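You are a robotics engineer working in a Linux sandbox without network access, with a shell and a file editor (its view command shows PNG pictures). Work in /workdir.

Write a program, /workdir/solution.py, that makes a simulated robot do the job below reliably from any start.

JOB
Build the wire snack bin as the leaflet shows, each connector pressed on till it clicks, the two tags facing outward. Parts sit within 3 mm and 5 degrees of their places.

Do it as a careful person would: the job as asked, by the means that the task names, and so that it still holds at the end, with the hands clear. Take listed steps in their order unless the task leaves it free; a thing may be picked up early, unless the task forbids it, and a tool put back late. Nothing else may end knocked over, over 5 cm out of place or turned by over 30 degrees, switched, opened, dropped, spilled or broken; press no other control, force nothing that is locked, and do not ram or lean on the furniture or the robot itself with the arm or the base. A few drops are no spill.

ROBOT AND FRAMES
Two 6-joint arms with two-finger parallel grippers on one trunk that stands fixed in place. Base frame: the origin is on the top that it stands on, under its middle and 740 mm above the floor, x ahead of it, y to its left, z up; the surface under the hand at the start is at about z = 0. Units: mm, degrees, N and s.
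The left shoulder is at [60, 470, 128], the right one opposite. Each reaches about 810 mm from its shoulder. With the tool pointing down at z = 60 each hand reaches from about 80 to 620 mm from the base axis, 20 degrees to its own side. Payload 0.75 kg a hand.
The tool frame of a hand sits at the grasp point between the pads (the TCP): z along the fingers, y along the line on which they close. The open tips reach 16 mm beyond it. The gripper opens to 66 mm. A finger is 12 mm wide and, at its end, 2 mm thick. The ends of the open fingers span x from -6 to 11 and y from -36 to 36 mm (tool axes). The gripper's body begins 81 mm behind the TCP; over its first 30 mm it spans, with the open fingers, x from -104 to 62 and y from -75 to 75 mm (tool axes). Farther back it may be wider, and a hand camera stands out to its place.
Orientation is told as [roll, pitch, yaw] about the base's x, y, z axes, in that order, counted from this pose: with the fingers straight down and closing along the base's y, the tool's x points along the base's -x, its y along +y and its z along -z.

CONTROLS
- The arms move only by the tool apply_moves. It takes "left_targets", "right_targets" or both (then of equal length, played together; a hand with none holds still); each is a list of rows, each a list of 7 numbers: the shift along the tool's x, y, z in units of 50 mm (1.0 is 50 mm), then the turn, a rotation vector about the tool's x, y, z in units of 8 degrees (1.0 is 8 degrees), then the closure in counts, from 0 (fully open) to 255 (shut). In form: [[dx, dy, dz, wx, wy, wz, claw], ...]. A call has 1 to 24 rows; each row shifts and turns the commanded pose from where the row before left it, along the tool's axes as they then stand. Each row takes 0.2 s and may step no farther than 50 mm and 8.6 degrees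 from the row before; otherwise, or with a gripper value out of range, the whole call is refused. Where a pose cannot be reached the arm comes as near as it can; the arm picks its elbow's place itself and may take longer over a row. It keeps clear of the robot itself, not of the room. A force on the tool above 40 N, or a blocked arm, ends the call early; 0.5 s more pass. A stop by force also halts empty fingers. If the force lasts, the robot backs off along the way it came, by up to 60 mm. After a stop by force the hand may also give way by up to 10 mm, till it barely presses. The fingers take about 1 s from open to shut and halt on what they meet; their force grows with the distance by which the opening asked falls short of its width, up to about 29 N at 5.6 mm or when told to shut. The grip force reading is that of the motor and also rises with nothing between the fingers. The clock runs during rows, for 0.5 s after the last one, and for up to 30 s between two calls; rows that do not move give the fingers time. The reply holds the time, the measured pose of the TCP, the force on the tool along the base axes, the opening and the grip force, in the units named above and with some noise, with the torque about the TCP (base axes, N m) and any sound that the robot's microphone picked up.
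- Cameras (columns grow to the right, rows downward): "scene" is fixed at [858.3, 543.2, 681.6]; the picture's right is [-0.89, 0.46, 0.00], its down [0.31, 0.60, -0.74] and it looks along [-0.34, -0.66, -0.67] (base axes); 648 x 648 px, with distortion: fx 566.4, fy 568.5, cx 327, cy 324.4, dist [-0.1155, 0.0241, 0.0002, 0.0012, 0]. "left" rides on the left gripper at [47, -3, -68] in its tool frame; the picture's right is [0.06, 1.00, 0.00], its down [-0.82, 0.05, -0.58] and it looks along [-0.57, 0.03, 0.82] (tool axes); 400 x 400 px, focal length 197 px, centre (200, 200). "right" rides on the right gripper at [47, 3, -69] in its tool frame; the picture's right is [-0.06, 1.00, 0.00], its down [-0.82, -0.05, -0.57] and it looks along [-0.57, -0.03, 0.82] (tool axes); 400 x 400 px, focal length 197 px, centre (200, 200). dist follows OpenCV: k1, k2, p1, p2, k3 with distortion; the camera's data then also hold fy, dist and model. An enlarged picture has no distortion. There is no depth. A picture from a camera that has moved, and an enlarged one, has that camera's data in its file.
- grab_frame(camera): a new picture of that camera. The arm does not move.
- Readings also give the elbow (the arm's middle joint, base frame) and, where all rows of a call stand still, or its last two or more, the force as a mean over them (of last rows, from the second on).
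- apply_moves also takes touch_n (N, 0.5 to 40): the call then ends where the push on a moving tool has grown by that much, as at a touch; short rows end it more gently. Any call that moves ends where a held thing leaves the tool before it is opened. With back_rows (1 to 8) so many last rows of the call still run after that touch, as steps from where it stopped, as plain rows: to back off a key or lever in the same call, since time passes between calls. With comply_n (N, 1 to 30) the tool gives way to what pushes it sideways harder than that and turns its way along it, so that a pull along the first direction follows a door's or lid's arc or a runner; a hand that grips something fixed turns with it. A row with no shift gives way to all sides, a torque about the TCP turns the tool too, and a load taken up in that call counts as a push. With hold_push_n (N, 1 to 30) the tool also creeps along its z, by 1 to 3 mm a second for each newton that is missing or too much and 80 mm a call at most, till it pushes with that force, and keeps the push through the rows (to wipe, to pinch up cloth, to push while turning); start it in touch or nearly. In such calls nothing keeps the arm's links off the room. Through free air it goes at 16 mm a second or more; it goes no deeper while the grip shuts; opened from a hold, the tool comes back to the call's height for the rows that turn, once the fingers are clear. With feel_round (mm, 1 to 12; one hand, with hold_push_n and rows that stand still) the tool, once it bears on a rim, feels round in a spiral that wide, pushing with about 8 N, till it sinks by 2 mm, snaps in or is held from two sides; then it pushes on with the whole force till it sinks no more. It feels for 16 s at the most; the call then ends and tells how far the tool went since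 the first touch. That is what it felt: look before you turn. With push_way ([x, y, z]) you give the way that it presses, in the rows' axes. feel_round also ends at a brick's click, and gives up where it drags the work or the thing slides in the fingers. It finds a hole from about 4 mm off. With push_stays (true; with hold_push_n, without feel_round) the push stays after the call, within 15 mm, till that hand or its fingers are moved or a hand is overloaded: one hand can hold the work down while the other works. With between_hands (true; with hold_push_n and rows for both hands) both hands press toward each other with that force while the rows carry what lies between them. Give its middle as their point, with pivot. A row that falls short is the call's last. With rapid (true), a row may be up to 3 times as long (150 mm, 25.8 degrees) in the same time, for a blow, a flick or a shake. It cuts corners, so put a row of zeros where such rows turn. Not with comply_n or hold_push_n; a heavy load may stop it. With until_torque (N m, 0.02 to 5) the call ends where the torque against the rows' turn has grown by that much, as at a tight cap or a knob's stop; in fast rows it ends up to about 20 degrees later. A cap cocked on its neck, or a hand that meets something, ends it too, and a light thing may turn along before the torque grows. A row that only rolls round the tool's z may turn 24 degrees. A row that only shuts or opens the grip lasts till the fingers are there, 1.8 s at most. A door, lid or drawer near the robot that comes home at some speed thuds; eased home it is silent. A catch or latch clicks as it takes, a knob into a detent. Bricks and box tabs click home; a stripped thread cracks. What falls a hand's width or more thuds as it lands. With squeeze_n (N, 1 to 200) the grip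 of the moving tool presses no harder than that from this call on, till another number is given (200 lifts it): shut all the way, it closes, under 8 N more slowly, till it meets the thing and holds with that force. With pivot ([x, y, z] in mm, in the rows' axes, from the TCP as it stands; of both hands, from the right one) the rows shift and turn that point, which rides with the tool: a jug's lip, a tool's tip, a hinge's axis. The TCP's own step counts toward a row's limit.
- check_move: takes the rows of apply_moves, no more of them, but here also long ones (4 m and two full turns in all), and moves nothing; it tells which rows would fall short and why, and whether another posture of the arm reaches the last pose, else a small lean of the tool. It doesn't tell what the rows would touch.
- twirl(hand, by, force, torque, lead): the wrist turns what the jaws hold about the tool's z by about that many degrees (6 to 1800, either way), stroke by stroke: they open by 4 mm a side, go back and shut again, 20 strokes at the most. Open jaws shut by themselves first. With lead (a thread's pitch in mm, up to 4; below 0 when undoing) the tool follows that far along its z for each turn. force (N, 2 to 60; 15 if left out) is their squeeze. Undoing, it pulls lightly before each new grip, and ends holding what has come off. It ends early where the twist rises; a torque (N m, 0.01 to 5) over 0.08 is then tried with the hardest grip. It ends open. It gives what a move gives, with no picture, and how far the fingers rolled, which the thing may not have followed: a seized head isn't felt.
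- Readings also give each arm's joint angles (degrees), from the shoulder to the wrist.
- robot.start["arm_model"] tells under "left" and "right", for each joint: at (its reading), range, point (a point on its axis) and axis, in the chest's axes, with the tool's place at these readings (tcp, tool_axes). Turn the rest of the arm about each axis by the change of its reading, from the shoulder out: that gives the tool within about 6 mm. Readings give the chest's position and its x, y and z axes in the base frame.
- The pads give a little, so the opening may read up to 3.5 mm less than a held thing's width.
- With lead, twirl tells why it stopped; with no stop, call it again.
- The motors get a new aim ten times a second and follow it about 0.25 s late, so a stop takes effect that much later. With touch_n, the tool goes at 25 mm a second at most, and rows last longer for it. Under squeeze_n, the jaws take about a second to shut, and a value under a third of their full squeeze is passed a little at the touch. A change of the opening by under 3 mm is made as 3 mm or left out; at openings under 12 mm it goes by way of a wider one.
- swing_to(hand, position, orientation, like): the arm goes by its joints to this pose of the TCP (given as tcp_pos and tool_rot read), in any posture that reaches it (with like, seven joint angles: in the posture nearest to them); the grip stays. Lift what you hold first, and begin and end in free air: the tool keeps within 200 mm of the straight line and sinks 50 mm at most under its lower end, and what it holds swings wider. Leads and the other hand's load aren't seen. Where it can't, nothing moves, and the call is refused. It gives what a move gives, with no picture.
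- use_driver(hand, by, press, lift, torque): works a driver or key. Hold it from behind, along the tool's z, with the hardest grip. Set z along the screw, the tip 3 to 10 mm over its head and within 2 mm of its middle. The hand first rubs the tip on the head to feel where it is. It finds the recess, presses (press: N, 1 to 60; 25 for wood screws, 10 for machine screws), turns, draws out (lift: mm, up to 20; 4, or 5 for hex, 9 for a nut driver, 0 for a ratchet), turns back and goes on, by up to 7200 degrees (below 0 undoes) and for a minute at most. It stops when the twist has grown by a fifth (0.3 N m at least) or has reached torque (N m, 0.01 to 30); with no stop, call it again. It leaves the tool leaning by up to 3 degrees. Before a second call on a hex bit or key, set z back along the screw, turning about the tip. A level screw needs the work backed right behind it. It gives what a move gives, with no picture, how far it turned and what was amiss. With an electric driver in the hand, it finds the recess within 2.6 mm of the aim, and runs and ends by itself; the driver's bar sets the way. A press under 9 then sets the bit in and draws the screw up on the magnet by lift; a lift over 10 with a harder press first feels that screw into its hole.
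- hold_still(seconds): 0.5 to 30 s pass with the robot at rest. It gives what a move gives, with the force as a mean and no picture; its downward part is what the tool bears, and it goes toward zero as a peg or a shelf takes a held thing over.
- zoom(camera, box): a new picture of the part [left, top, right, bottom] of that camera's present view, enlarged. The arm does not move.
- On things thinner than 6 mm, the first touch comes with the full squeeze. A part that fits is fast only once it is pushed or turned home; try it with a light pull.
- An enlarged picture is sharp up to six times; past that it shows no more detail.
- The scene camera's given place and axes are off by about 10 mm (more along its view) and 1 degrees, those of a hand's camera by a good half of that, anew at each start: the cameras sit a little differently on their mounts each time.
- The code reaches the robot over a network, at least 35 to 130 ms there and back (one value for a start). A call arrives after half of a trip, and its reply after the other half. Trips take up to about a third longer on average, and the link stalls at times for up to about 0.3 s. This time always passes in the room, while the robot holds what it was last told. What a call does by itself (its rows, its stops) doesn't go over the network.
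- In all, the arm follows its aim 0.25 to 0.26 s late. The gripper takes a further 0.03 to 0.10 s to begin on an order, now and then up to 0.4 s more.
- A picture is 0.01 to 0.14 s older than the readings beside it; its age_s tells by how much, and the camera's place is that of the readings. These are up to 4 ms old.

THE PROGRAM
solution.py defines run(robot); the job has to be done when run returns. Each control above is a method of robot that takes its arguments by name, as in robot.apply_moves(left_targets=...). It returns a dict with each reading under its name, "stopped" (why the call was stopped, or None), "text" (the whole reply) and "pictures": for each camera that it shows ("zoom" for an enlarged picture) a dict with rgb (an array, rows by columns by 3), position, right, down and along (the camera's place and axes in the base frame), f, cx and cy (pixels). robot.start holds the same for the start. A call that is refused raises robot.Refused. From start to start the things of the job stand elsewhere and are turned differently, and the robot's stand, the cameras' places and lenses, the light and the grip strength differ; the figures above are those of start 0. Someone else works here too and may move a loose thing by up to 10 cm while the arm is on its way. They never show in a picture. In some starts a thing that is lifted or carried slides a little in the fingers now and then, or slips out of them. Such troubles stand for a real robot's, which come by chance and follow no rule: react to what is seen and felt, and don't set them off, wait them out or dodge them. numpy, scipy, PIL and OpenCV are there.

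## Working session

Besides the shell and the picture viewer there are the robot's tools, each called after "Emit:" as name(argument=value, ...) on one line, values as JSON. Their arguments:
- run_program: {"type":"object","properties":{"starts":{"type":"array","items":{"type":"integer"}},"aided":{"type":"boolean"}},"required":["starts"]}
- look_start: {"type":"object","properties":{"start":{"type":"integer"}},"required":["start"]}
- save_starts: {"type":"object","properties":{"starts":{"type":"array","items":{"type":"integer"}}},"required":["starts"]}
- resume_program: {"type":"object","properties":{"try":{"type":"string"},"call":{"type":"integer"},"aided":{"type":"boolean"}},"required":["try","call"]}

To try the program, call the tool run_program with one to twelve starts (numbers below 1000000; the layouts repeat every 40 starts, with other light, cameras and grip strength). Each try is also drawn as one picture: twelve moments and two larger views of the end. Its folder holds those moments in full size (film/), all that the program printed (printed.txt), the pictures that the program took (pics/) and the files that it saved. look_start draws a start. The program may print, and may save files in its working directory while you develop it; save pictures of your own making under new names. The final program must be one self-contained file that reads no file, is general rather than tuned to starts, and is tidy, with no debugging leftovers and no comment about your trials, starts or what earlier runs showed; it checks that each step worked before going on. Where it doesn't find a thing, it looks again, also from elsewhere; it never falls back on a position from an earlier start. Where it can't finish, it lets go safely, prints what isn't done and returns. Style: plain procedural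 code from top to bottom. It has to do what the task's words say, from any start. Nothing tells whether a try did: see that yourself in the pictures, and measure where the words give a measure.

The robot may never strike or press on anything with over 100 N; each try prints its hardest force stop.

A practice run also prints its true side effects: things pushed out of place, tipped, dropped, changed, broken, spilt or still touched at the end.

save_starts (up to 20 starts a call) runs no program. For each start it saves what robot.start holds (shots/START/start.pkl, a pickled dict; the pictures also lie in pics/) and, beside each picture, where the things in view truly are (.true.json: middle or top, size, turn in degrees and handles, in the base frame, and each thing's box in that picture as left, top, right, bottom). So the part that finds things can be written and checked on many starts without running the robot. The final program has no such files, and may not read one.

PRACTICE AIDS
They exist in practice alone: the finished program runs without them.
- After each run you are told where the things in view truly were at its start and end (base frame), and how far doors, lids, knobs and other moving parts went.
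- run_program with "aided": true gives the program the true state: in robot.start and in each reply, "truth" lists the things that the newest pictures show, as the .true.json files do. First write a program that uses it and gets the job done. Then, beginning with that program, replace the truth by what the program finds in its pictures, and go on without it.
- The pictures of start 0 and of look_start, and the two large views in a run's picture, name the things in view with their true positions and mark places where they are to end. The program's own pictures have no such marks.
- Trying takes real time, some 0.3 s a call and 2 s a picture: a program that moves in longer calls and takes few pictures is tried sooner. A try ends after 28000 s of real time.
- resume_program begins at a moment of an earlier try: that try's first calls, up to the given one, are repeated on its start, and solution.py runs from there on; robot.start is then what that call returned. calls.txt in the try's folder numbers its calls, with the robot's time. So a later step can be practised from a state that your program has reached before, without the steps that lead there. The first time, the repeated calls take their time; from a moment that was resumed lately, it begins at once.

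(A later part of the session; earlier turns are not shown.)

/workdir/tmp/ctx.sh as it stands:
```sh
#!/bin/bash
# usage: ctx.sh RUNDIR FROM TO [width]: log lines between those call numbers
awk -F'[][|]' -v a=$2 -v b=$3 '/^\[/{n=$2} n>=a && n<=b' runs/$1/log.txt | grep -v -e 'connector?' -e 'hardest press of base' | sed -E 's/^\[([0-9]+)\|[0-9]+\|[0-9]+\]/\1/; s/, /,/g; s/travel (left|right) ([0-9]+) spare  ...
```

```bash
cd /workdir; rm -rf src_030; cp -r src src_030; for s in 43 51 85 41; do n=$(grep "CHAOS offtag" runs/030_start$s/log.txt | head -1 | sed -E 's/^\[([0-9]+).*/\1/'); echo "== $s $n"; tmp/ctx.sh 030_start$s $n $((n+62)) 210 | grep -v -e travel -e CHECKPOINT -e search -e vantage -e "seen floor" | head -16; done
```

```text
== 43 2070
2070 CHAOS offtag [588.5,204.1,110.8,0.2,-0.6,-179.1]
2077   seated tag 116 0.63 [-1.8,0.4,0.4] 1.21 ['off',[1.3,6.1,-2.2],'yaw',-179.81,-180.0,'tilt',0.94,0]
2086   seated tag 106 0.52 [-3.1,-0.7,0.8] 2.45 ['off',[3.6,7.4,1.9],'yaw',-178.82,-180.0,'tilt',2.14,0]
2086   seated tag 115 0.5 [-0.7,0.4,-1.1] 1.08 ['off',[6.3,4.9,-0.5],'yaw',-178.78,-180.0,'tilt',1.4,0]
2090   seated tag 122 0.71 [-4.7,-0.3,0.5] 1.19 ['off',[5.4,6.9,-1.2],'yaw',-179.63,-180.0,'tilt',1.02,0]
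2094   seated tag 121 0.77 [-4.9,-0.4,0.4] 1.13 ['off',[6.1,6.9,-1.2],'yaw',-179.33,-180.0,'tilt',0.96,0]
2094 SETBACK a tag does not sit right
2101   seated tag 117 0.46 [-0.4,0.1,-0.7] 1.33 ['off',[5.7,4.8,-0.3],'yaw',-179.16,-180.0,'tilt',1.61,0]
2105   inspected tag False [589.1,203.9,110.8,-1.0,0.0,-179.3] ['off',[6.1,6.9,-1.2],'yaw',-179.33,-180.0,'tilt',0.96,0]
2105 FORGET tag [589.1,203.9,110.8,-1.0,0.0,-179.3]
2105 SETBACK the tag is not where it should be
2112   seated tag 119 0.46 [0.1,-0.4,-0.6] 1.44 ['off',[5.7,5.4,-0.0],'yaw',-178.66,-180.0,'tilt',1.39,0]
2114 tag? sweet [[0.87,[566.6,219.6,20.5,0.0,0.2,-179.2]],[0.84,[565.8,219.7,20.5,0.1,-0.1,0.8]],[0.77,[565.9,219.3,21.5,176.8,89.7,-2.5]]]
2117 tag? sweet [[0.19,[617.1,60.7,38.4,0.2,5.1,-21.8]],[0.17,[617.6,61.5,36.2,0.0,0.0,12.0]],[0.17,[621.1,64.1,39.6,-10.1,-2.9,135.5]]]
2117   inspected tag False [617.1,60.7,38.4,0.2,5.1,-21.8] ['off',[34.1,-136.3,-73.6],'yaw',-21.76,-180.0,'tilt',5.11,0]
2117 FORGET tag [617.1,60.7,38.4,0.2,5.1,-21.8]
== 51 1440
1440 CHAOS offtag [516.6,93.6,112.3,0.0,0.1,173.3]
1447   seated tag 155 0.81 [-3.2,0.2,0.3] 1.06 ['off',[1.9,2.3,-1.0],'yaw',171.87,172.0,'tilt',1.04,0]
1454   seated tag 151 0.72 [-3.3,0.3,0.2] 1.18 ['off',[2.7,2.5,-0.6],'yaw',171.85,172.0,'tilt',1.07,0]
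1458   seated tag 154 0.69 [-3.3,0.4,0.1] 1.24 ['off',[2.1,2.4,-1.1],'yaw',171.85,172.0,'tilt',1.18,0]
1458 SETBACK a tag does not sit right
1465   seated tag 166 0.48 [1.2,0.3,1.5] 1.3 ['off',[2.4,2.0,1.9],'yaw',171.56,172.0,'tilt',1.05,0]
1469   inspected tag False [516.1,93.4,110.9,1.1,0.3,171.8] ['off',[2.1,2.4,-1.1],'yaw',171.85,172.0,'tilt',1.18,0]
1469 FORGET tag [516.1,93.4,110.9,1.1,0.3,171.8]
1469 SETBACK the tag is not where it should be
1476   seated tag 163 0.48 [1.2,0.4,1.3] 1.2 ['off',[2.2,1.9,1.6],'yaw',171.71,172.0,'tilt',1.12,0]
1478 tag? sweet [[0.85,[490.2,98.4,21.0,4.1,0.7,-9.0]],[0.79,[490.2,97.9,20.5,-2.5,-0.0,170.4]],[0.72,[490.7,98.9,20.5,179.6,-0.0,171.3]]]
1481 tag? sweet [[0.27,[501.2,23.8,39.8,-1.8,-2.1,-50.2]],[0.21,[500.7,9.5,22.2,-126.7,86.9,172.9]],[0.19,[499.5,28.5,37.3,7.3,-2.0,110.6]]]
1481   inspected tag False [501.2,23.8,39.8,-1.8,-2.1,-50.2] ['off',[-12.8,-67.2,-72.2],'yaw',-50.19,172.0,'tilt',2.77,0]
1481 FORGET tag [501.2,23.8,39.8,-1.8,-2.1,-50.2]
1481 SETBACK the tag is not where it should be
1488   seated tag 162 0.48 [1.2,0.4,1.4] 1.24 ['off',[2.9,1.8,1.6],'yaw',171.73,172.0,'tilt',1.15,0]
== 85 1579
1579 CHAOS offtag [459.0,126.4,110.9,0.2,0.5,-91.9]
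1586   seated tag 133 0.79 [5.2,-0.1,0.8] 1.89 ['off',[-1.3,1.4,-0.7],'yaw',-92.76,-93.0,'tilt',1.62,0]
1593   seated tag 95 0.52 [4.8,0.4,0.7] 1.37 ['off',[-1.3,1.0,-1.0],'yaw',-92.59,-93.0,'tilt',1.05,0]
1597   seated tag 97 0.65 [5.5,0.2,0.4] 1.4 ['off',[-1.3,0.6,-1.1],'yaw',-92.53,-93.0,'tilt',0.93,0]
1597 SETBACK a tag does not sit right
1604   seated tag 93 0.63 [0.6,0.2,0.0] 2.81 ['off',[0.5,-0.8,0.5],'yaw',-93.64,-93.0,'tilt',2.39,0]
1608   inspected tag False [458.7,125.6,110.9,-0.9,0.2,-92.5] ['off',[-1.3,0.6,-1.1],'yaw',-92.53,-93.0,'tilt',0.93,0]
1608 FORGET tag [458.7,125.6,110.9,-0.9,0.2,-92.5]
1608 SETBACK the tag is not where it should be
1615   seated tag 93 0.65 [0.6,0.1,-0.1] 2.54 ['off',[0.2,-1.1,0.8],'yaw',-93.71,-93.0,'tilt',1.98,0]
1617 tag? sweet [[0.79,[424.6,43.4,23.5,-33.5,81.3,-123.9]],[0.78,[424.7,42.8,21.5,2.5,2.6,88.7]],[0.77,[424.5,41.1,22.5,-4.1,-6.1,-90.1]]]
1621   inspected tag False [424.6,43.4,23.5,-33.5,81.3,-123.9] ['off',[-29.4,37.4,-88.5],'yaw',-123.85,-93.0,'tilt',82.76,0]
1621 FORGET tag [424.6,43.4,23.5,-33.5,81.3,-123.9]
1621 SETBACK the tag is not where it should be
1629   seated tag 92 0.63 [0.5,0.1,-0.0] 3.0 ['off',[0.3,-0.6,0.7],'yaw',-93.73,-93.0,'tilt',2.53,0]
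1631 tag? sweet [[0.84,[424.4,41.6,23.0,-175.6,6.4,89.9]],[0.8,[424.6,43.4,23.5,-33.8,81.4,-124.1]],[0.78,[424.7,42.8,21.5,2.4,2.6,88.7]]]
== 41 1913
1913 CHAOS offtag [427.6,-18.8,111.2,-0.4,-0.2,-159.7]
1920   seated tag 131 0.38 [-0.3,0.0,-0.2] 1.13 ['off',[9.2,-0.3,-2.0],'yaw',-159.89,-160.0,'tilt',0.85,0]
1928   seated tag 115 0.3 [0.0,-0.2,-0.5] 0.42 ['off',[9.0,0.5,-1.4],'yaw',-159.82,-160.0,'tilt',0.1,0]
1932   seated tag 130 0.28 [2.8,-0.2,-0.4] 1.62 ['off',[6.7,-0.7,-1.6],'yaw',-158.99,-160.0,'tilt',1.4,0]
1932 SETBACK a tag does not sit right
1941 tag? salty [[0.89,[428.5,-14.6,107.9,-1.6,-0.5,-159.7]],[0.32,[442.3,87.6,25.2,176.3,-2.3,17.2]],[0.31,[437.6,72.0,37.1,-2.6,-2.5,17.1]]]
1941   inspected tag True [428.5,-14.6,107.9,-1.6,-0.5,-159.7] ['off',[2.5,1.4,-4.1],'yaw',-159.67,-160.0,'tilt',1.68,0]
1941 plan tag cost 2.61 of 2 [[428.5,-14.6,107.9,-1.6,-0.5,-159.7],['right',15,[-7.0,0.0,24.2,180.0,30.0,0.0]],[437.0,-14.6,114.6,-0.1,0.1,-159.6]]
1941 STEP pick tag right
1945   seen tag 125 0.86 [430.1,-16.8,108.9,0.4,0.6,-159.9] ['off',[4.1,-0.8,-3.1],'yaw',-159.88,-160.0,'tilt',0.74,0]
1959   shut 10.1 for 10 [0.3,0.7,0.9]
1962 plan tag cost 1.63 of 1 [['right',15,[-6.5,0.0,23.3,180.0,30.0,0.0]],[437.0,-14.6,114.6,-0.1,0.1,-159.6]]
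1962 STEP fit tag right
1967   trials 8 [[193.44,155,0.74],[122.11,205,0.47],[116.75,149,0.46]] grip change [3.2,-0.1,3.2,1.1,-1.1,0.2] [[-0.1,-0.0,-0.0],[0.2,0.8,2.4],[-0.1,-0.1,-1.8]]
1967   seen tag 155 0.74 [449.7,-39.6,164.0,0.7,-1.0,-159.6] ['off',[1.7,-1.6,-0.0],'yaw',-159.65,-159.0,'tilt',1.2,0]
1974   trials 8 [[190.56,135,0.76],[135.15,165,0.56],[120.61,131,0.52]] grip change [0.4,0.3,-0.9,-0.8,1.3,0.2] [[-0.1,-0.0,-0.0],[1.3,0.4,0.2],[-0.1,-0.1,-1.6]]
```

```bash
cd /workdir && grep -e CHAOS -e SETBACK runs/030_start80/log.txt | cut -c1-120; n=$(grep "SETBACK the rack is not where" runs/030_start80/log.txt | head -1 | sed -E 's/^\[([0-9]+).*/\1/'); tmp/ctx.sh 030_start80 $((n-45)) $((n+30)) 190 | grep -v -e travel -e CHECKPOINT -e vantage
```

```text
[245|635|68] CHAOS grid [490.6, -346.5, 147.1, -0.6, 0.7, 84.8]
[247|638|68] SETBACK dropped on purpose
[382|866|86] SETBACK the grid does not go onto its seat
[497|1085|98] SETBACK the grid is not where it should be
[522|1120|105] SETBACK the grid is not where it should be
[556|1163|113] SETBACK the rack is not where it should be
[573|1197|117] SETBACK the rack is not to be seen
[591|1233|121] SETBACK the rack is not to be seen
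[607|1266|126] SETBACK the rack is not to be seen
[623|1300|132] SETBACK the rack is not to be seen
[639|1329|137] SETBACK the rack is not to be seen
[655|1361|142] SETBACK the rack is not to be seen
[670|1389|147] SETBACK the rack is not to be seen
511   there? connector 76 0.87 [463.2,235.3,17.3,-1.0,-0.3,-43.2]
512   there? connector 84 0.89 [558.2,280.5,17.6,-0.3,-0.9,-37.9]
513   there? connector 83 0.96 [673.5,131.3,9.1,-0.6,-1.0,-30.8]
514   there? connector 84 0.8 [662.1,279.3,14.7,17.5,-6.5,113.1]
515   there? connector 77 0.95 [589.0,149.1,18.0,-0.9,-0.7,-30.1]
516   there? connector 92 0.93 [531.4,162.2,17.5,-0.9,-0.9,2.9]
518 plan grid cost 4.23 of 9 [[513.5,-345.0,69.8,-1.5,1.7,88.1],['right',46,[12.9,0.0,49.3,180.0,-15.0,180.0]],['left',180,[48.6,0.0,-14.4,0.0,-60.0,0.0]],[501.2,-64.1,65.6,-179.7,-0.0,161.1
518 STEP pick grid right
522   seen rack 1195 0.68 [532.6,-351.9,-0.4,-2.1,-2.3,-1.9] None
522   seen grid 272 0.37 [524.6,-346.5,66.6,-0.1,0.7,88.4] ['off',[3.6,10.5,-0.4],'yaw',88.39,88.0,'tilt',0.71,0]
522 SETBACK the grid is not where it should be
526 search floor scene [[584,0.97,[497.1,-63.7,1.6,-109.2]],[60,0.32,[504.6,-44.2,2.7,-108.5]],[113,0.47,[483.4,-51.2,-3.2,-110.2]]]
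527 search rack scene [[247,0.69,[524.4,-351.2,2.1,-1.9]],[50,0.31,[478.5,-345.5,1.6,-1.5]],[87,0.43,[556.7,-348.9,1.1,-2.4]]]
528 search board scene [[44,0.7,[515.8,222.5,-0.4,-0.1]],[6,0.26,[519.5,135.1,-0.2,2.6]],[9,0.33,[516.6,184.6,-0.1,-0.6]]]
531   seen floor 1815 0.93 [501.7,-64.5,2.8,0.1,-0.3,-108.8] ['off',[6.7,4.5,-7.2],'yaw',-108.84,-109.0,'tilt',0.27,0]
531   seated grid 324 0.91 [-0.6,-0.6,-0.4] 0.23 ['off',[7.3,6.2,2.9],'yaw',-108.93,71.0,'tilt',0.38,0]
531   seated grid 357 0.95 [-0.6,-0.5,-0.5] 0.17 ['off',[5.7,6.4,2.3],'yaw',-108.79,71.0,'tilt',0.36,180]
531   seated grid 366 0.92 [-0.2,-0.1,-0.7] 0.14 ['off',[7.3,4.6,2.9],'yaw',-18.98,-19.0,'tilt',0.32,180]
532   there? grid 141 0.55 [515.9,-346.4,72.4,-3.3,2.5,87.5]
536   there? grid 362 0.34 [519.8,-349.2,67.5,0.1,0.2,88.1]
536 FORGET grid [515.9,-345.4,70.8,-0.2,1.0,88.4]
537   there? grid 108 0.62 [565.3,-354.9,67.5,-0.3,1.3,88.8]
541   there? grid 360 0.79 [566.6,-351.7,68.7,-0.0,0.1,88.2]
542   there? grid 91 0.78 [592.3,-349.7,70.6,-1.3,1.5,88.1]
543   there? grid 158 0.98 [629.3,-350.9,72.0,-0.5,1.1,88.0]
544   there? connector 77 0.91 [462.9,235.7,16.9,-0.8,-0.2,-41.6]
545   there? connector 84 0.93 [558.4,280.2,17.8,-0.3,-1.1,-38.0]
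546   there? connector 83 0.96 [673.7,131.0,9.5,-0.4,-1.5,-30.8]
547   there? connector 84 0.8 [661.7,279.9,14.2,17.9,-6.9,113.0]
548   there? connector 77 0.96 [589.0,149.2,18.0,-1.0,-0.7,-30.1]
549   there? connector 92 0.93 [531.3,162.2,17.4,-0.9,-0.8,3.0]
552   match floor 323 0.94 [-8.1,3.4,2.5]
552 plan grid cost 4.28 of 9 [[516.7,-346.4,67.1,-0.7,0.9,87.8],['right',27,[-11.2,0.0,49.5,180.0,0.0,0.0]],['left',285,[15.8,0.0,-47.6,0.0,45.0,180.0]],[493.7,-60.6,68.5,79.8,-89.4,81.1]]
552 STEP pick grid right
556   seen rack 1069 0.46 [518.4,-347.7,-1.5,-2.2,-2.1,-1.7] None
556 SETBACK the rack is not where it should be
560 search floor scene [[580,0.97,[497.2,-63.8,1.7,-109.2]],[59,0.32,[504.2,-43.7,2.6,-108.5]],[32,0.24,[481.5,-79.8,1.6,-108.6]]]
561 search rack scene [[122,0.49,[521.3,-349.2,1.5,-1.8]],[49,0.32,[552.3,-346.3,0.6,-2.2]],[39,0.29,[482.5,-349.4,1.2,-0.7]]]
564 search rack right [[114,0.5,[530.9,-350.7,-0.9,-1.7]],[31,0.28,[564.6,-351.1,1.5,-2.3]],[41,0.3,[490.3,-349.8,0.8,-0.9]]]
566 search rack right [[36,0.26,[531.0,-351.4,-0.7,-0.7]],[23,0.24,[565.7,-354.3,-0.0,-3.4]],[19,0.2,[530.2,-373.8,-0.6,-0.7]]]
571 search rack left [[15,0.19,[477.2,-319.7,0.8,-5.1]],[40,0.32,[526.1,-345.1,-3.2,-2.6]],[17,0.3,[570.8,-448.9,0.5,46.3]]]
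573 search rack left [[30,0.41,[505.9,-332.2,-0.6,17.8]],[33,0.33,[501.9,-308.0,-0.8,6.6]],[19,0.32,[465.6,-320.7,0.3,9.4]]]
573 SETBACK the rack is not to be seen
576 search floor scene [[580,0.97,[497.1,-63.6,1.6,-109.2]],[56,0.3,[503.0,-42.7,2.4,-108.5]],[69,0.35,[488.1,-84.8,2.4,-108.6]]]
577 search rack scene [[120,0.49,[521.3,-349.2,1.5,-1.8]],[50,0.32,[552.2,-346.2,0.6,-2.2]],[42,0.3,[482.6,-349.5,1.2,-0.7]]]
580 search rack right [[82,0.52,[531.7,-351.4,0.0,-1.8]],[52,0.39,[492.2,-351.0,-1.3,-0.7]],[50,0.46,[567.2,-352.2,0.8,-2.3]]]
583 search rack right [[88,0.42,[530.7,-351.0,-0.5,-1.6]],[58,0.34,[491.9,-350.5,-0.6,-1.0]],[64,0.4,[569.8,-352.2,-1.2,-2.1]]]
```

```bash
cd /workdir && tmp/ctx.sh 030_start80 245 500 170 | grep -v -e travel -e CHECKPOINT -e vantage -e "there? conn" -e "seen floor" -e "search board" -e "search floor" -e "trials" -e twist -e seated | head -90
```

```text
245 CHAOS grid [490.6,-346.5,147.1,-0.6,0.7,84.8]
247 SETBACK dropped on purpose
247 FORGET grid [490.9,-345.8,147.6,-0.7,0.8,84.9]
252 search rack scene [[419,0.89,[525.9,-352.6,2.9,-1.9]],[25,0.23,[471.2,-341.5,1.8,-1.6]],[39,0.29,[550.2,-346.5,1.7,-1.8]]]
257   there? grid 144 0.87 [520.9,-349.6,73.2,-1.0,1.4,88.1]
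258   there? grid 115 0.95 [557.1,-350.3,74.3,-0.4,1.3,88.2]
259   there? grid 98 0.88 [593.4,-351.0,75.6,-0.7,1.4,88.2]
260   there? grid 159 0.97 [631.1,-352.5,76.8,-0.4,1.1,88.0]
269   match floor 230 0.98 [-7.4,3.7,2.9]
269 wiry 0.24 [387.4,-325.3,30.0]
270 grid? [[60.2,168,0.96,[410.6,-333.8,37.6,-81.5,-18.1,-6.3]],[-21.97,108,0.76,[398.7,-327.6,23.2,-25.8,-64.3,-79.3]],[-29.4,169,0.43,[418.4,-342.3,56.6,-95.1,8.9,178.2
273 grid? [[81.8,347,0.84,[401.9,-332.3,25.2,-81.2,-17.8,-6.5]],[81.8,347,0.84,[401.9,-332.3,25.2,-98.8,17.8,173.5]],[-50.97,282,0.42,[431.8,-347.1,61.2,153.3,-64.8,-77.7
273   inspected grid True [401.9,-332.3,25.2,-81.2,-17.8,-6.5] ['off',[-10.1,8.7,-4.8],'yaw',-6.45,86.0,'tilt',81.61,108]
273 plan grid cost 5.65 of 9 [[401.9,-332.3,27.2,-81.2,-17.8,-6.5],['right',255,[56.0,-15.2,-22.4,-90.0,90.0,0.0]],[450.3,-177.8,69.8,-109.8,-89.4,90.4]]
273 STEP pick grid right
277   seen grid 289 0.79 [400.9,-333.2,23.8,-80.6,-17.9,-6.5] ['off',[-11.1,7.8,-6.2],'yaw',-6.5,86.0,'tilt',81.07,108]
293   shut 0.9 for 3.0 [-1.1,-0.2,4.9]
296 plan grid cost 2.99 of 8 [['right',255,[56.0,-10.2,-22.9,-90.0,90.0,0.0]],[450.3,-177.8,69.8,-109.8,-89.4,90.4]]
296 STEP fit grid right
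302   seen grid 315 0.92 [434.8,-208.4,136.0,-179.9,-89.4,160.9] ['off',[7.8,4.6,-1.0],'yaw',160.9,160.0,'tilt',90.57,179]
306   seen grid 311 0.94 [459.9,-181.3,85.9,-102.1,-89.3,83.3] ['off',[7.9,4.7,-1.1],'yaw',83.33,161.0,'tilt',90.15,179]
325   seen grid 311 0.93 [460.2,-181.2,71.2,-125.6,-89.5,106.8] ['off',[8.2,4.8,-0.8],'yaw',106.78,161.0,'tilt',90.27,180]
325   lowered [-0.3,-0.2,8.7] 0.3
332   seen grid 293 0.92 [460.2,-181.1,86.3,176.4,-89.8,164.9] ['off',[8.2,4.9,-0.7],'yaw',164.94,161.0,'tilt',90.21,180]
355   seen grid 303 0.92 [461.2,-181.8,72.3,-122.7,-89.5,103.8] ['off',[8.2,5.2,-0.7],'yaw',103.75,160.0,'tilt',90.29,180]
355   lowered [-0.3,0.3,9.8] 0.45
363   seen grid 301 0.95 [460.6,-182.0,84.2,125.5,-89.6,-144.3] ['off',[7.6,5.0,-0.8],'yaw',-144.28,161.0,'tilt',90.21,179]
381   seen grid 296 0.92 [460.1,-181.3,73.0,-167.0,-89.7,148.5] ['off',[8.1,4.7,-1.0],'yaw',148.47,161.0,'tilt',90.31,180]
381   lowered [-0.1,-0.6,10.4] 0.28
382 SETBACK the grid does not go onto its seat
391 search rack scene [[256,0.7,[519.4,-348.4,0.7,-1.8]],[103,0.45,[552.0,-346.3,-0.4,-2.2]],[80,0.4,[588.7,-346.8,-0.6,-2.5]]]
396   there? grid 129 0.92 [518.2,-347.8,71.2,-0.6,1.2,88.1]
397   there? grid 111 0.89 [553.2,-347.7,71.0,-0.7,1.4,88.2]
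398   there? grid 104 0.88 [592.6,-350.1,72.3,-0.8,1.5,88.2]
399   there? grid 161 0.98 [630.4,-351.7,74.0,-0.5,1.1,88.0]
407 plan grid cost 5.2 of 8 [['right',255,[33.6,-9.8,-22.8,64.3,89.6,153.4]],['left',10,[-31.9,0.0,49.3,180.0,-15.0,180.0]],['right',161,[49.3,0.0,9.5,-0.0,75.0,180.0]],[
407 STEP hand over grid right
414   seen grid 250 0.94 [441.3,-0.8,289.7,-40.4,-53.1,-36.9] ['off',[5.3,4.2,0.7],'yaw',-36.94,96.0,'tilt',62.77,143]
419   seen grid 270 0.91 [442.7,0.5,288.7,-40.5,-52.9,-36.7] ['off',[5.7,4.5,-1.3],'yaw',-36.69,96.0,'tilt',62.69,143]
427   shut 1.1 for 1.8 [-1.0,0.7,-0.2]
435 plan grid cost 2.95 of 8 [['left',10,[-31.0,-0.0,48.7,180.0,-15.0,180.0]],['right',179,[49.3,0.0,-12.9,-0.0,75.0,180.0]],[460.4,-182.0,66.1,73.9,-89.7,87.1]]
435 STEP hand over grid left
441   seen grid 344 0.97 [434.8,-55.9,293.3,43.5,-51.1,-106.6] ['off',[3.8,8.1,0.3],'yaw',-106.62,123.0,'tilt',62.89,141]
445   seen grid 354 0.95 [433.2,-56.2,293.5,43.8,-51.2,-106.8] ['off',[2.2,6.8,-1.5],'yaw',-106.76,123.0,'tilt',63.09,141]
452   shut 1.1 for 1.8 [-0.5,-1.0,-0.6]
459 plan grid cost 1.12 of 8 [['right',179,[47.8,0.0,-13.2,-0.0,75.0,180.0]],[460.4,-182.0,66.1,73.9,-89.7,87.1]]
459 STEP fit grid right
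464   seen grid 265 0.97 [439.9,-209.7,113.0,149.9,-89.5,11.0] ['off',[6.9,7.3,2.0],'yaw',10.97,-19.0,'tilt',90.4,179]
470   seen grid 265 1.0 [460.8,-179.0,86.5,64.2,-89.5,96.8] ['off',[6.8,8.0,0.5],'yaw',96.85,-19.0,'tilt',89.79,180]
483   seen grid 240 0.97 [460.9,-179.5,63.7,18.9,-89.7,141.9] ['off',[6.9,7.5,0.7],'yaw',141.89,-19.0,'tilt',89.71,180]
483   lowered [0.0,-0.1,-0.7] 0.25
493 plan grid cost 4.06 of 9 [[517.0,-347.0,71.1,-1.2,1.6,88.0],['right',44,[11.2,0.0,49.5,180.0,0.0,180.0]],['left',314,[-15.8,0.0,-47.6,0.0,45.0,0.0]],[501.8,-61.6,63.9
493 STEP pick grid right
497   seen rack 1160 0.65 [532.6,-353.2,-0.9,-2.3,-2.2,-1.9] None
497   seen grid 270 0.52 [527.7,-348.9,64.4,-0.8,1.2,88.1] ['off',[6.7,8.1,-2.6],'yaw',88.09,88.0,'tilt',1.43,0]
497 SETBACK the grid is not where it should be
```

```bash
cd /workdir; ls; wc src/*.py; cat build.sh; cat exp/e13.py
```

```text
build.sh
exp
pics
runs
shots
solution.py
src
src_019
src_024
src_025
src_025b
src_026
src_027
src_028
src_029
src_030
start0
tmp
   219   1161   8119 src/a_geom.py
   180   1299   9107 src/b_parts.py
   174    955   7448 src/c_arm.py
   357   2595  20151 src/d_see.py
   110    687   5378 src/e_path.py
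   289   2120  16728 src/f_find.py
   125    666   6458 src/g_survey.py
   266   2016  15105 src/h_plan.py
   387   2383  19224 src/i_act.py
   209    978   8391 src/j_main.py
  2316  14860 116109 total
#!/bin/bash
# usage: build.sh EXP [RUN CALL]   (with RUN and CALL: embeds that checkpoint for resume_program)
cat src/*.py exp/devlog.py > solution.py
if [ -n "$2" ]; then python3 - "$2" "$3" >> solution.py <<'P'
import sys,base64,zlib,pickle
d=pickle.load(open(f'runs/{sys.argv[1]}/room_{int(sys.argv[2]):04d}.pkl','rb')); d.pop('grasps',None)
print('SAVED = %r'%base64.b64encode(zlib.compress(pickle.dumps(d))).decode())
P
else echo "SAVED = None" >> solution.py; fi
cat exp/$1.py >> solution.py
python3 -c "import ast;ast.parse(open('solution.py').read())"

def run(robot):
    try:
        room = restored(robot) if SAVED else new_room(Logged(robot))
        if SAVED and room.unrest: take_stock(room)
        work(room)
        finish(room)
        log("END", [(s.kind, s.word) for s in open_seats(room)])
    except Exception:
        log(_tb.format_exc())
    finally:
        save_log()
```

```bash
cd /workdir; cat src/j_main.py
```

```text
# ------------------------------------------------------------------ after a setback


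def back_away(room, arm):
    """Takes the hand out of whatever it was doing: upward with a load, else along its fingers."""
    if arm.held is not None and arm.width < EMPTY:
        forget(room, arm.held)
        arm.held = None
    if clearance(room, arm, arm.q, bulk(arm)) < 15:
        relax(room, arm)
        if arm.held is not None:
            glide(room, arm, shift(z=LIFT) @ arm.tool)
        else:
            let_go(room, arm, arm.opening or min(arm.width + 14, FULL_OPENING))


def set_aside(room, arm):
    """Lowers what the hand holds onto a free part of the table till it touches, and lets go."""
    thing, load = arm.held, bulk(arm)
    x, y, tilt = every(range(300, 580, 20), range(-460, 470, 20), (5, 25, 45))
    spots = np.c_[x, y, 0 * x]
    tools = tool_pose(spots, bearing(spots - SHOULDER[arm.side]), tilt)
    tools[:, 2, 3] = LIFT - (carry(tools, load[:, :3])[..., 2] - load[:, 3]).min(axis=1)
    q = joints_for(arm.side, tools)
    space = gaps(solids_of(others(room, thing)), np.c_[carry(tools, arm.grip[:3, 3])[:, :2], 0 * x + 10, 0 * x], 110, False)
    cost = posture_cost(q) + (110 - space) / 15 + np.abs(y) / 400 + room.chance.uniform(0, room.unrest, len(x))
    best = np.argsort(cost)[:min(np.isfinite(cost).sum(), 40)]
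    park(room, other_arm(room, arm))
    travel(room, arm, q[best[np.argmin(cost[best] + crowding(clearance(room, arm, q[best], load) / 4))]])
    ease_to(room, arm, shift(z=-LIFT - 15) @ arm.tool, -EZ, step=4, limit=4)
    let_go(room, arm, min(arm.width + 20, FULL_OPENING))
    forget(room, thing)


def find_again(room, thing, enough):
    """Looks for a big thing round its last place; gives how far it has moved."""
    known = thing.pose
    try:
        find_big(room, thing, bearing(known[:3, 0]) + np.arange(-60, 61, 2), known[:3, 3], (130, 130), enough)
    except Setback:
        move_thing(room, thing, known)
        raise
    return sum(apart(known, thing.pose))


def shows(room, views, thing):
    """Whether the views show a loose part where it was."""
    if thing.kind == "tag":
        return tag_scores(room, views, thing, thing.pose[None])[0] > 0.5
    known = thing.pose
    if thing.base is room.rack:
        locate(room, views, room.rack)
        shown, share = fit(room, views, [thing], [IN_RACK], (3, 2, 1.2))[0]
    else:
        shown, share = locate(room, views, thing, AT_REST[thing.kind])
    log("  there?", thing.kind, shown, share, brief(thing.pose))
    if thing.base is None or not fits(thing, shown, share):
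        thing.pose = known
    return fits(thing, shown, share)


def is_there(room, thing):
    """What the scene camera does not show gets a second look from close by."""
    middle, half = thing.pose[:3, 3], SPAN[thing.kind]
    return (shows(room, [look(room, "scene", middle, half)], thing)
            or shows(room, views_of(room, go_and_see(room, thing), middle, half), thing))


def park_both(room):
    for arm in sorted(room.arms.values(), key=lambda arm: arm.held is not None):
        park(room, arm)


def look_over(room):
    """Checks the parts on the bin that no connector locks yet, and sets leaning grids upright."""
    locks = [part.pose[:3, 3] for part in room.things if part.clicked]
    parts = [part for part in room.things if part.seat
             and (part.kind == "tag" or all(length(lock - part.pose[:3, 3]) > 90 for lock in locks))]
    park_both(room)
    check_seated(room, parts, room.arms["left"], 170)
    for part in 3 * parts if all(seat.kind != "grid" for seat in open_seats(room)) else ():
        if part.kind == "grid" and off_seat(room, part, part.seat)[1] > 1.3:
            straighten(room, part)


def take_stock(room):
    """Clears the view, and finds out where everything is now."""
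    for arm in sorted(room.arms.values(), key=lambda arm: arm.held is not None):
        back_away(room, arm)
    park_both(room)
    if find_again(room, room.floor, 0.65) > 12:
        room.floor_placed = False
    if any(thing.base is room.rack for thing in room.things):
        find_again(room, room.rack, 0.62)
    find_again(room, things_of(room, "board")[0], 0.2)
    for arm in room.arms.values():
        if arm.held is not None and room.unrest > 2:
            set_aside(room, arm)
    look_over(room)
    for thing in list(room.things):
        if thing.kind in PARTS and thing.seat is None and holder_of(room, thing) is None and not is_there(room, thing):
            forget(room, thing)
    find_parts(room)


# ------------------------------------------------------------------ the job


def place_floor(room):
    """Settles where the bin is built and which side is its front."""
    goal, flip = place_for_floor(room)
    if sum(apart(goal, room.floor.pose)) > 1:
        slide_floor(room, goal)
        find_again(room, room.floor, 0.65)
    room.floor.pose = room.floor.pose @ flip
    board = things_of(room, "board")[0].pose[:3, 3]
    room.seats = sorted(room.seats, key=lambda seat: (seat.stage, -length(carry(room.floor.pose, seat.place[:3, 3]) - board)))
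    room.floor_placed = True


def open_seats(room):
    parts = [part_on(room, seat) for seat in room.seats]
    return [seat for seat, part in zip(room.seats, parts) if part is None or (part.kind == "connector" and not part.clicked)]


def choose_part(room, seat):
    """The part in a hand, else the one that is easiest to pick up; a fallen grid goes before those in the rack."""
    spare = [thing for thing in things_of(room, seat.kind) if thing.word == seat.word and not thing.clicked
             and (thing.seat is None or thing.kind == "connector")]
    for arm in room.arms.values():
        if any(arm.held is thing for thing in spare):
            return arm.held
        if arm.held is not None:
            set_aside(room, arm)
    if not spare or (seat.kind == "grid" and missing(room, "grid") and room.unrest < 1):
        raise Setback(f"a {seat.kind} is not to be found")
    return min(spare, key=lambda thing: 10 * (thing.base is room.rack)
               + best_hold(room, grasps_for(room, seat.kind), [thing.pose], LIFT, [thing])[0])


def fill(room, seat):
    """A connector that will not click after several presses is taken off and set on anew."""
    part = part_on(room, seat)
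    if part is None or part.presses >= 3:
        part = part or choose_part(room, seat)
        part.presses = 0
        bring(room, part, seat)
    if seat.kind == "connector":
        part.presses += 1
        press_home(room, part)


def prepare(room):
    room.things, room.margin = [], 45.0
    survey(room)
    checkpoint(room, "surveyed")
    calibrate(room)
    room.margin = 22.0
    find_parts(room)
    room.prepared = True
    checkpoint(room, "calibrated")


def build(room):
    """Fills the open seats in the leaflet's order; one that gives much trouble is put off within its step."""
    if not room.floor_placed:
        place_floor(room)
    while open_seats(room):
        due = [seat for seat in open_seats(room) if seat.stage == open_seats(room)[0].stage]
        seat = due[-1 if room.unrest > 3.5 else 0]
        fill(room, seat)
        room.unrest, room.failed = 0.0, []
        if all(later.stage > seat.stage for later in open_seats(room)):
            look_over(room)
        checkpoint(room, seat.kind)


def finish(room):
    """Leaves the hands empty and clear."""
    for arm in sorted(room.arms.values(), key=lambda arm: arm.held is not None):
        for _ in range(4):
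            try:
                back_away(room, arm)
                if arm.held is not None:
                    set_aside(room, arm)
                park(room, arm)
                break
            except Setback as setback:
                print(f"Setback: {setback}.")
                room.unrest += 1


def work(room):
    """Goes on after each setback, choosing its grasps more freely, till the bin stands or nothing helps."""
    for attempt in range(40):
        try:
            if not room.prepared:
                prepare(room)
            elif attempt:
                take_stock(room)
            return build(room)
        except Setback as setback:
            log("SETBACK", setback)
            print(f"Setback: {setback}.")
            room.unrest += 0.6
            checkpoint(room, "setback")
            if room.unrest > 5.5:
                return
```

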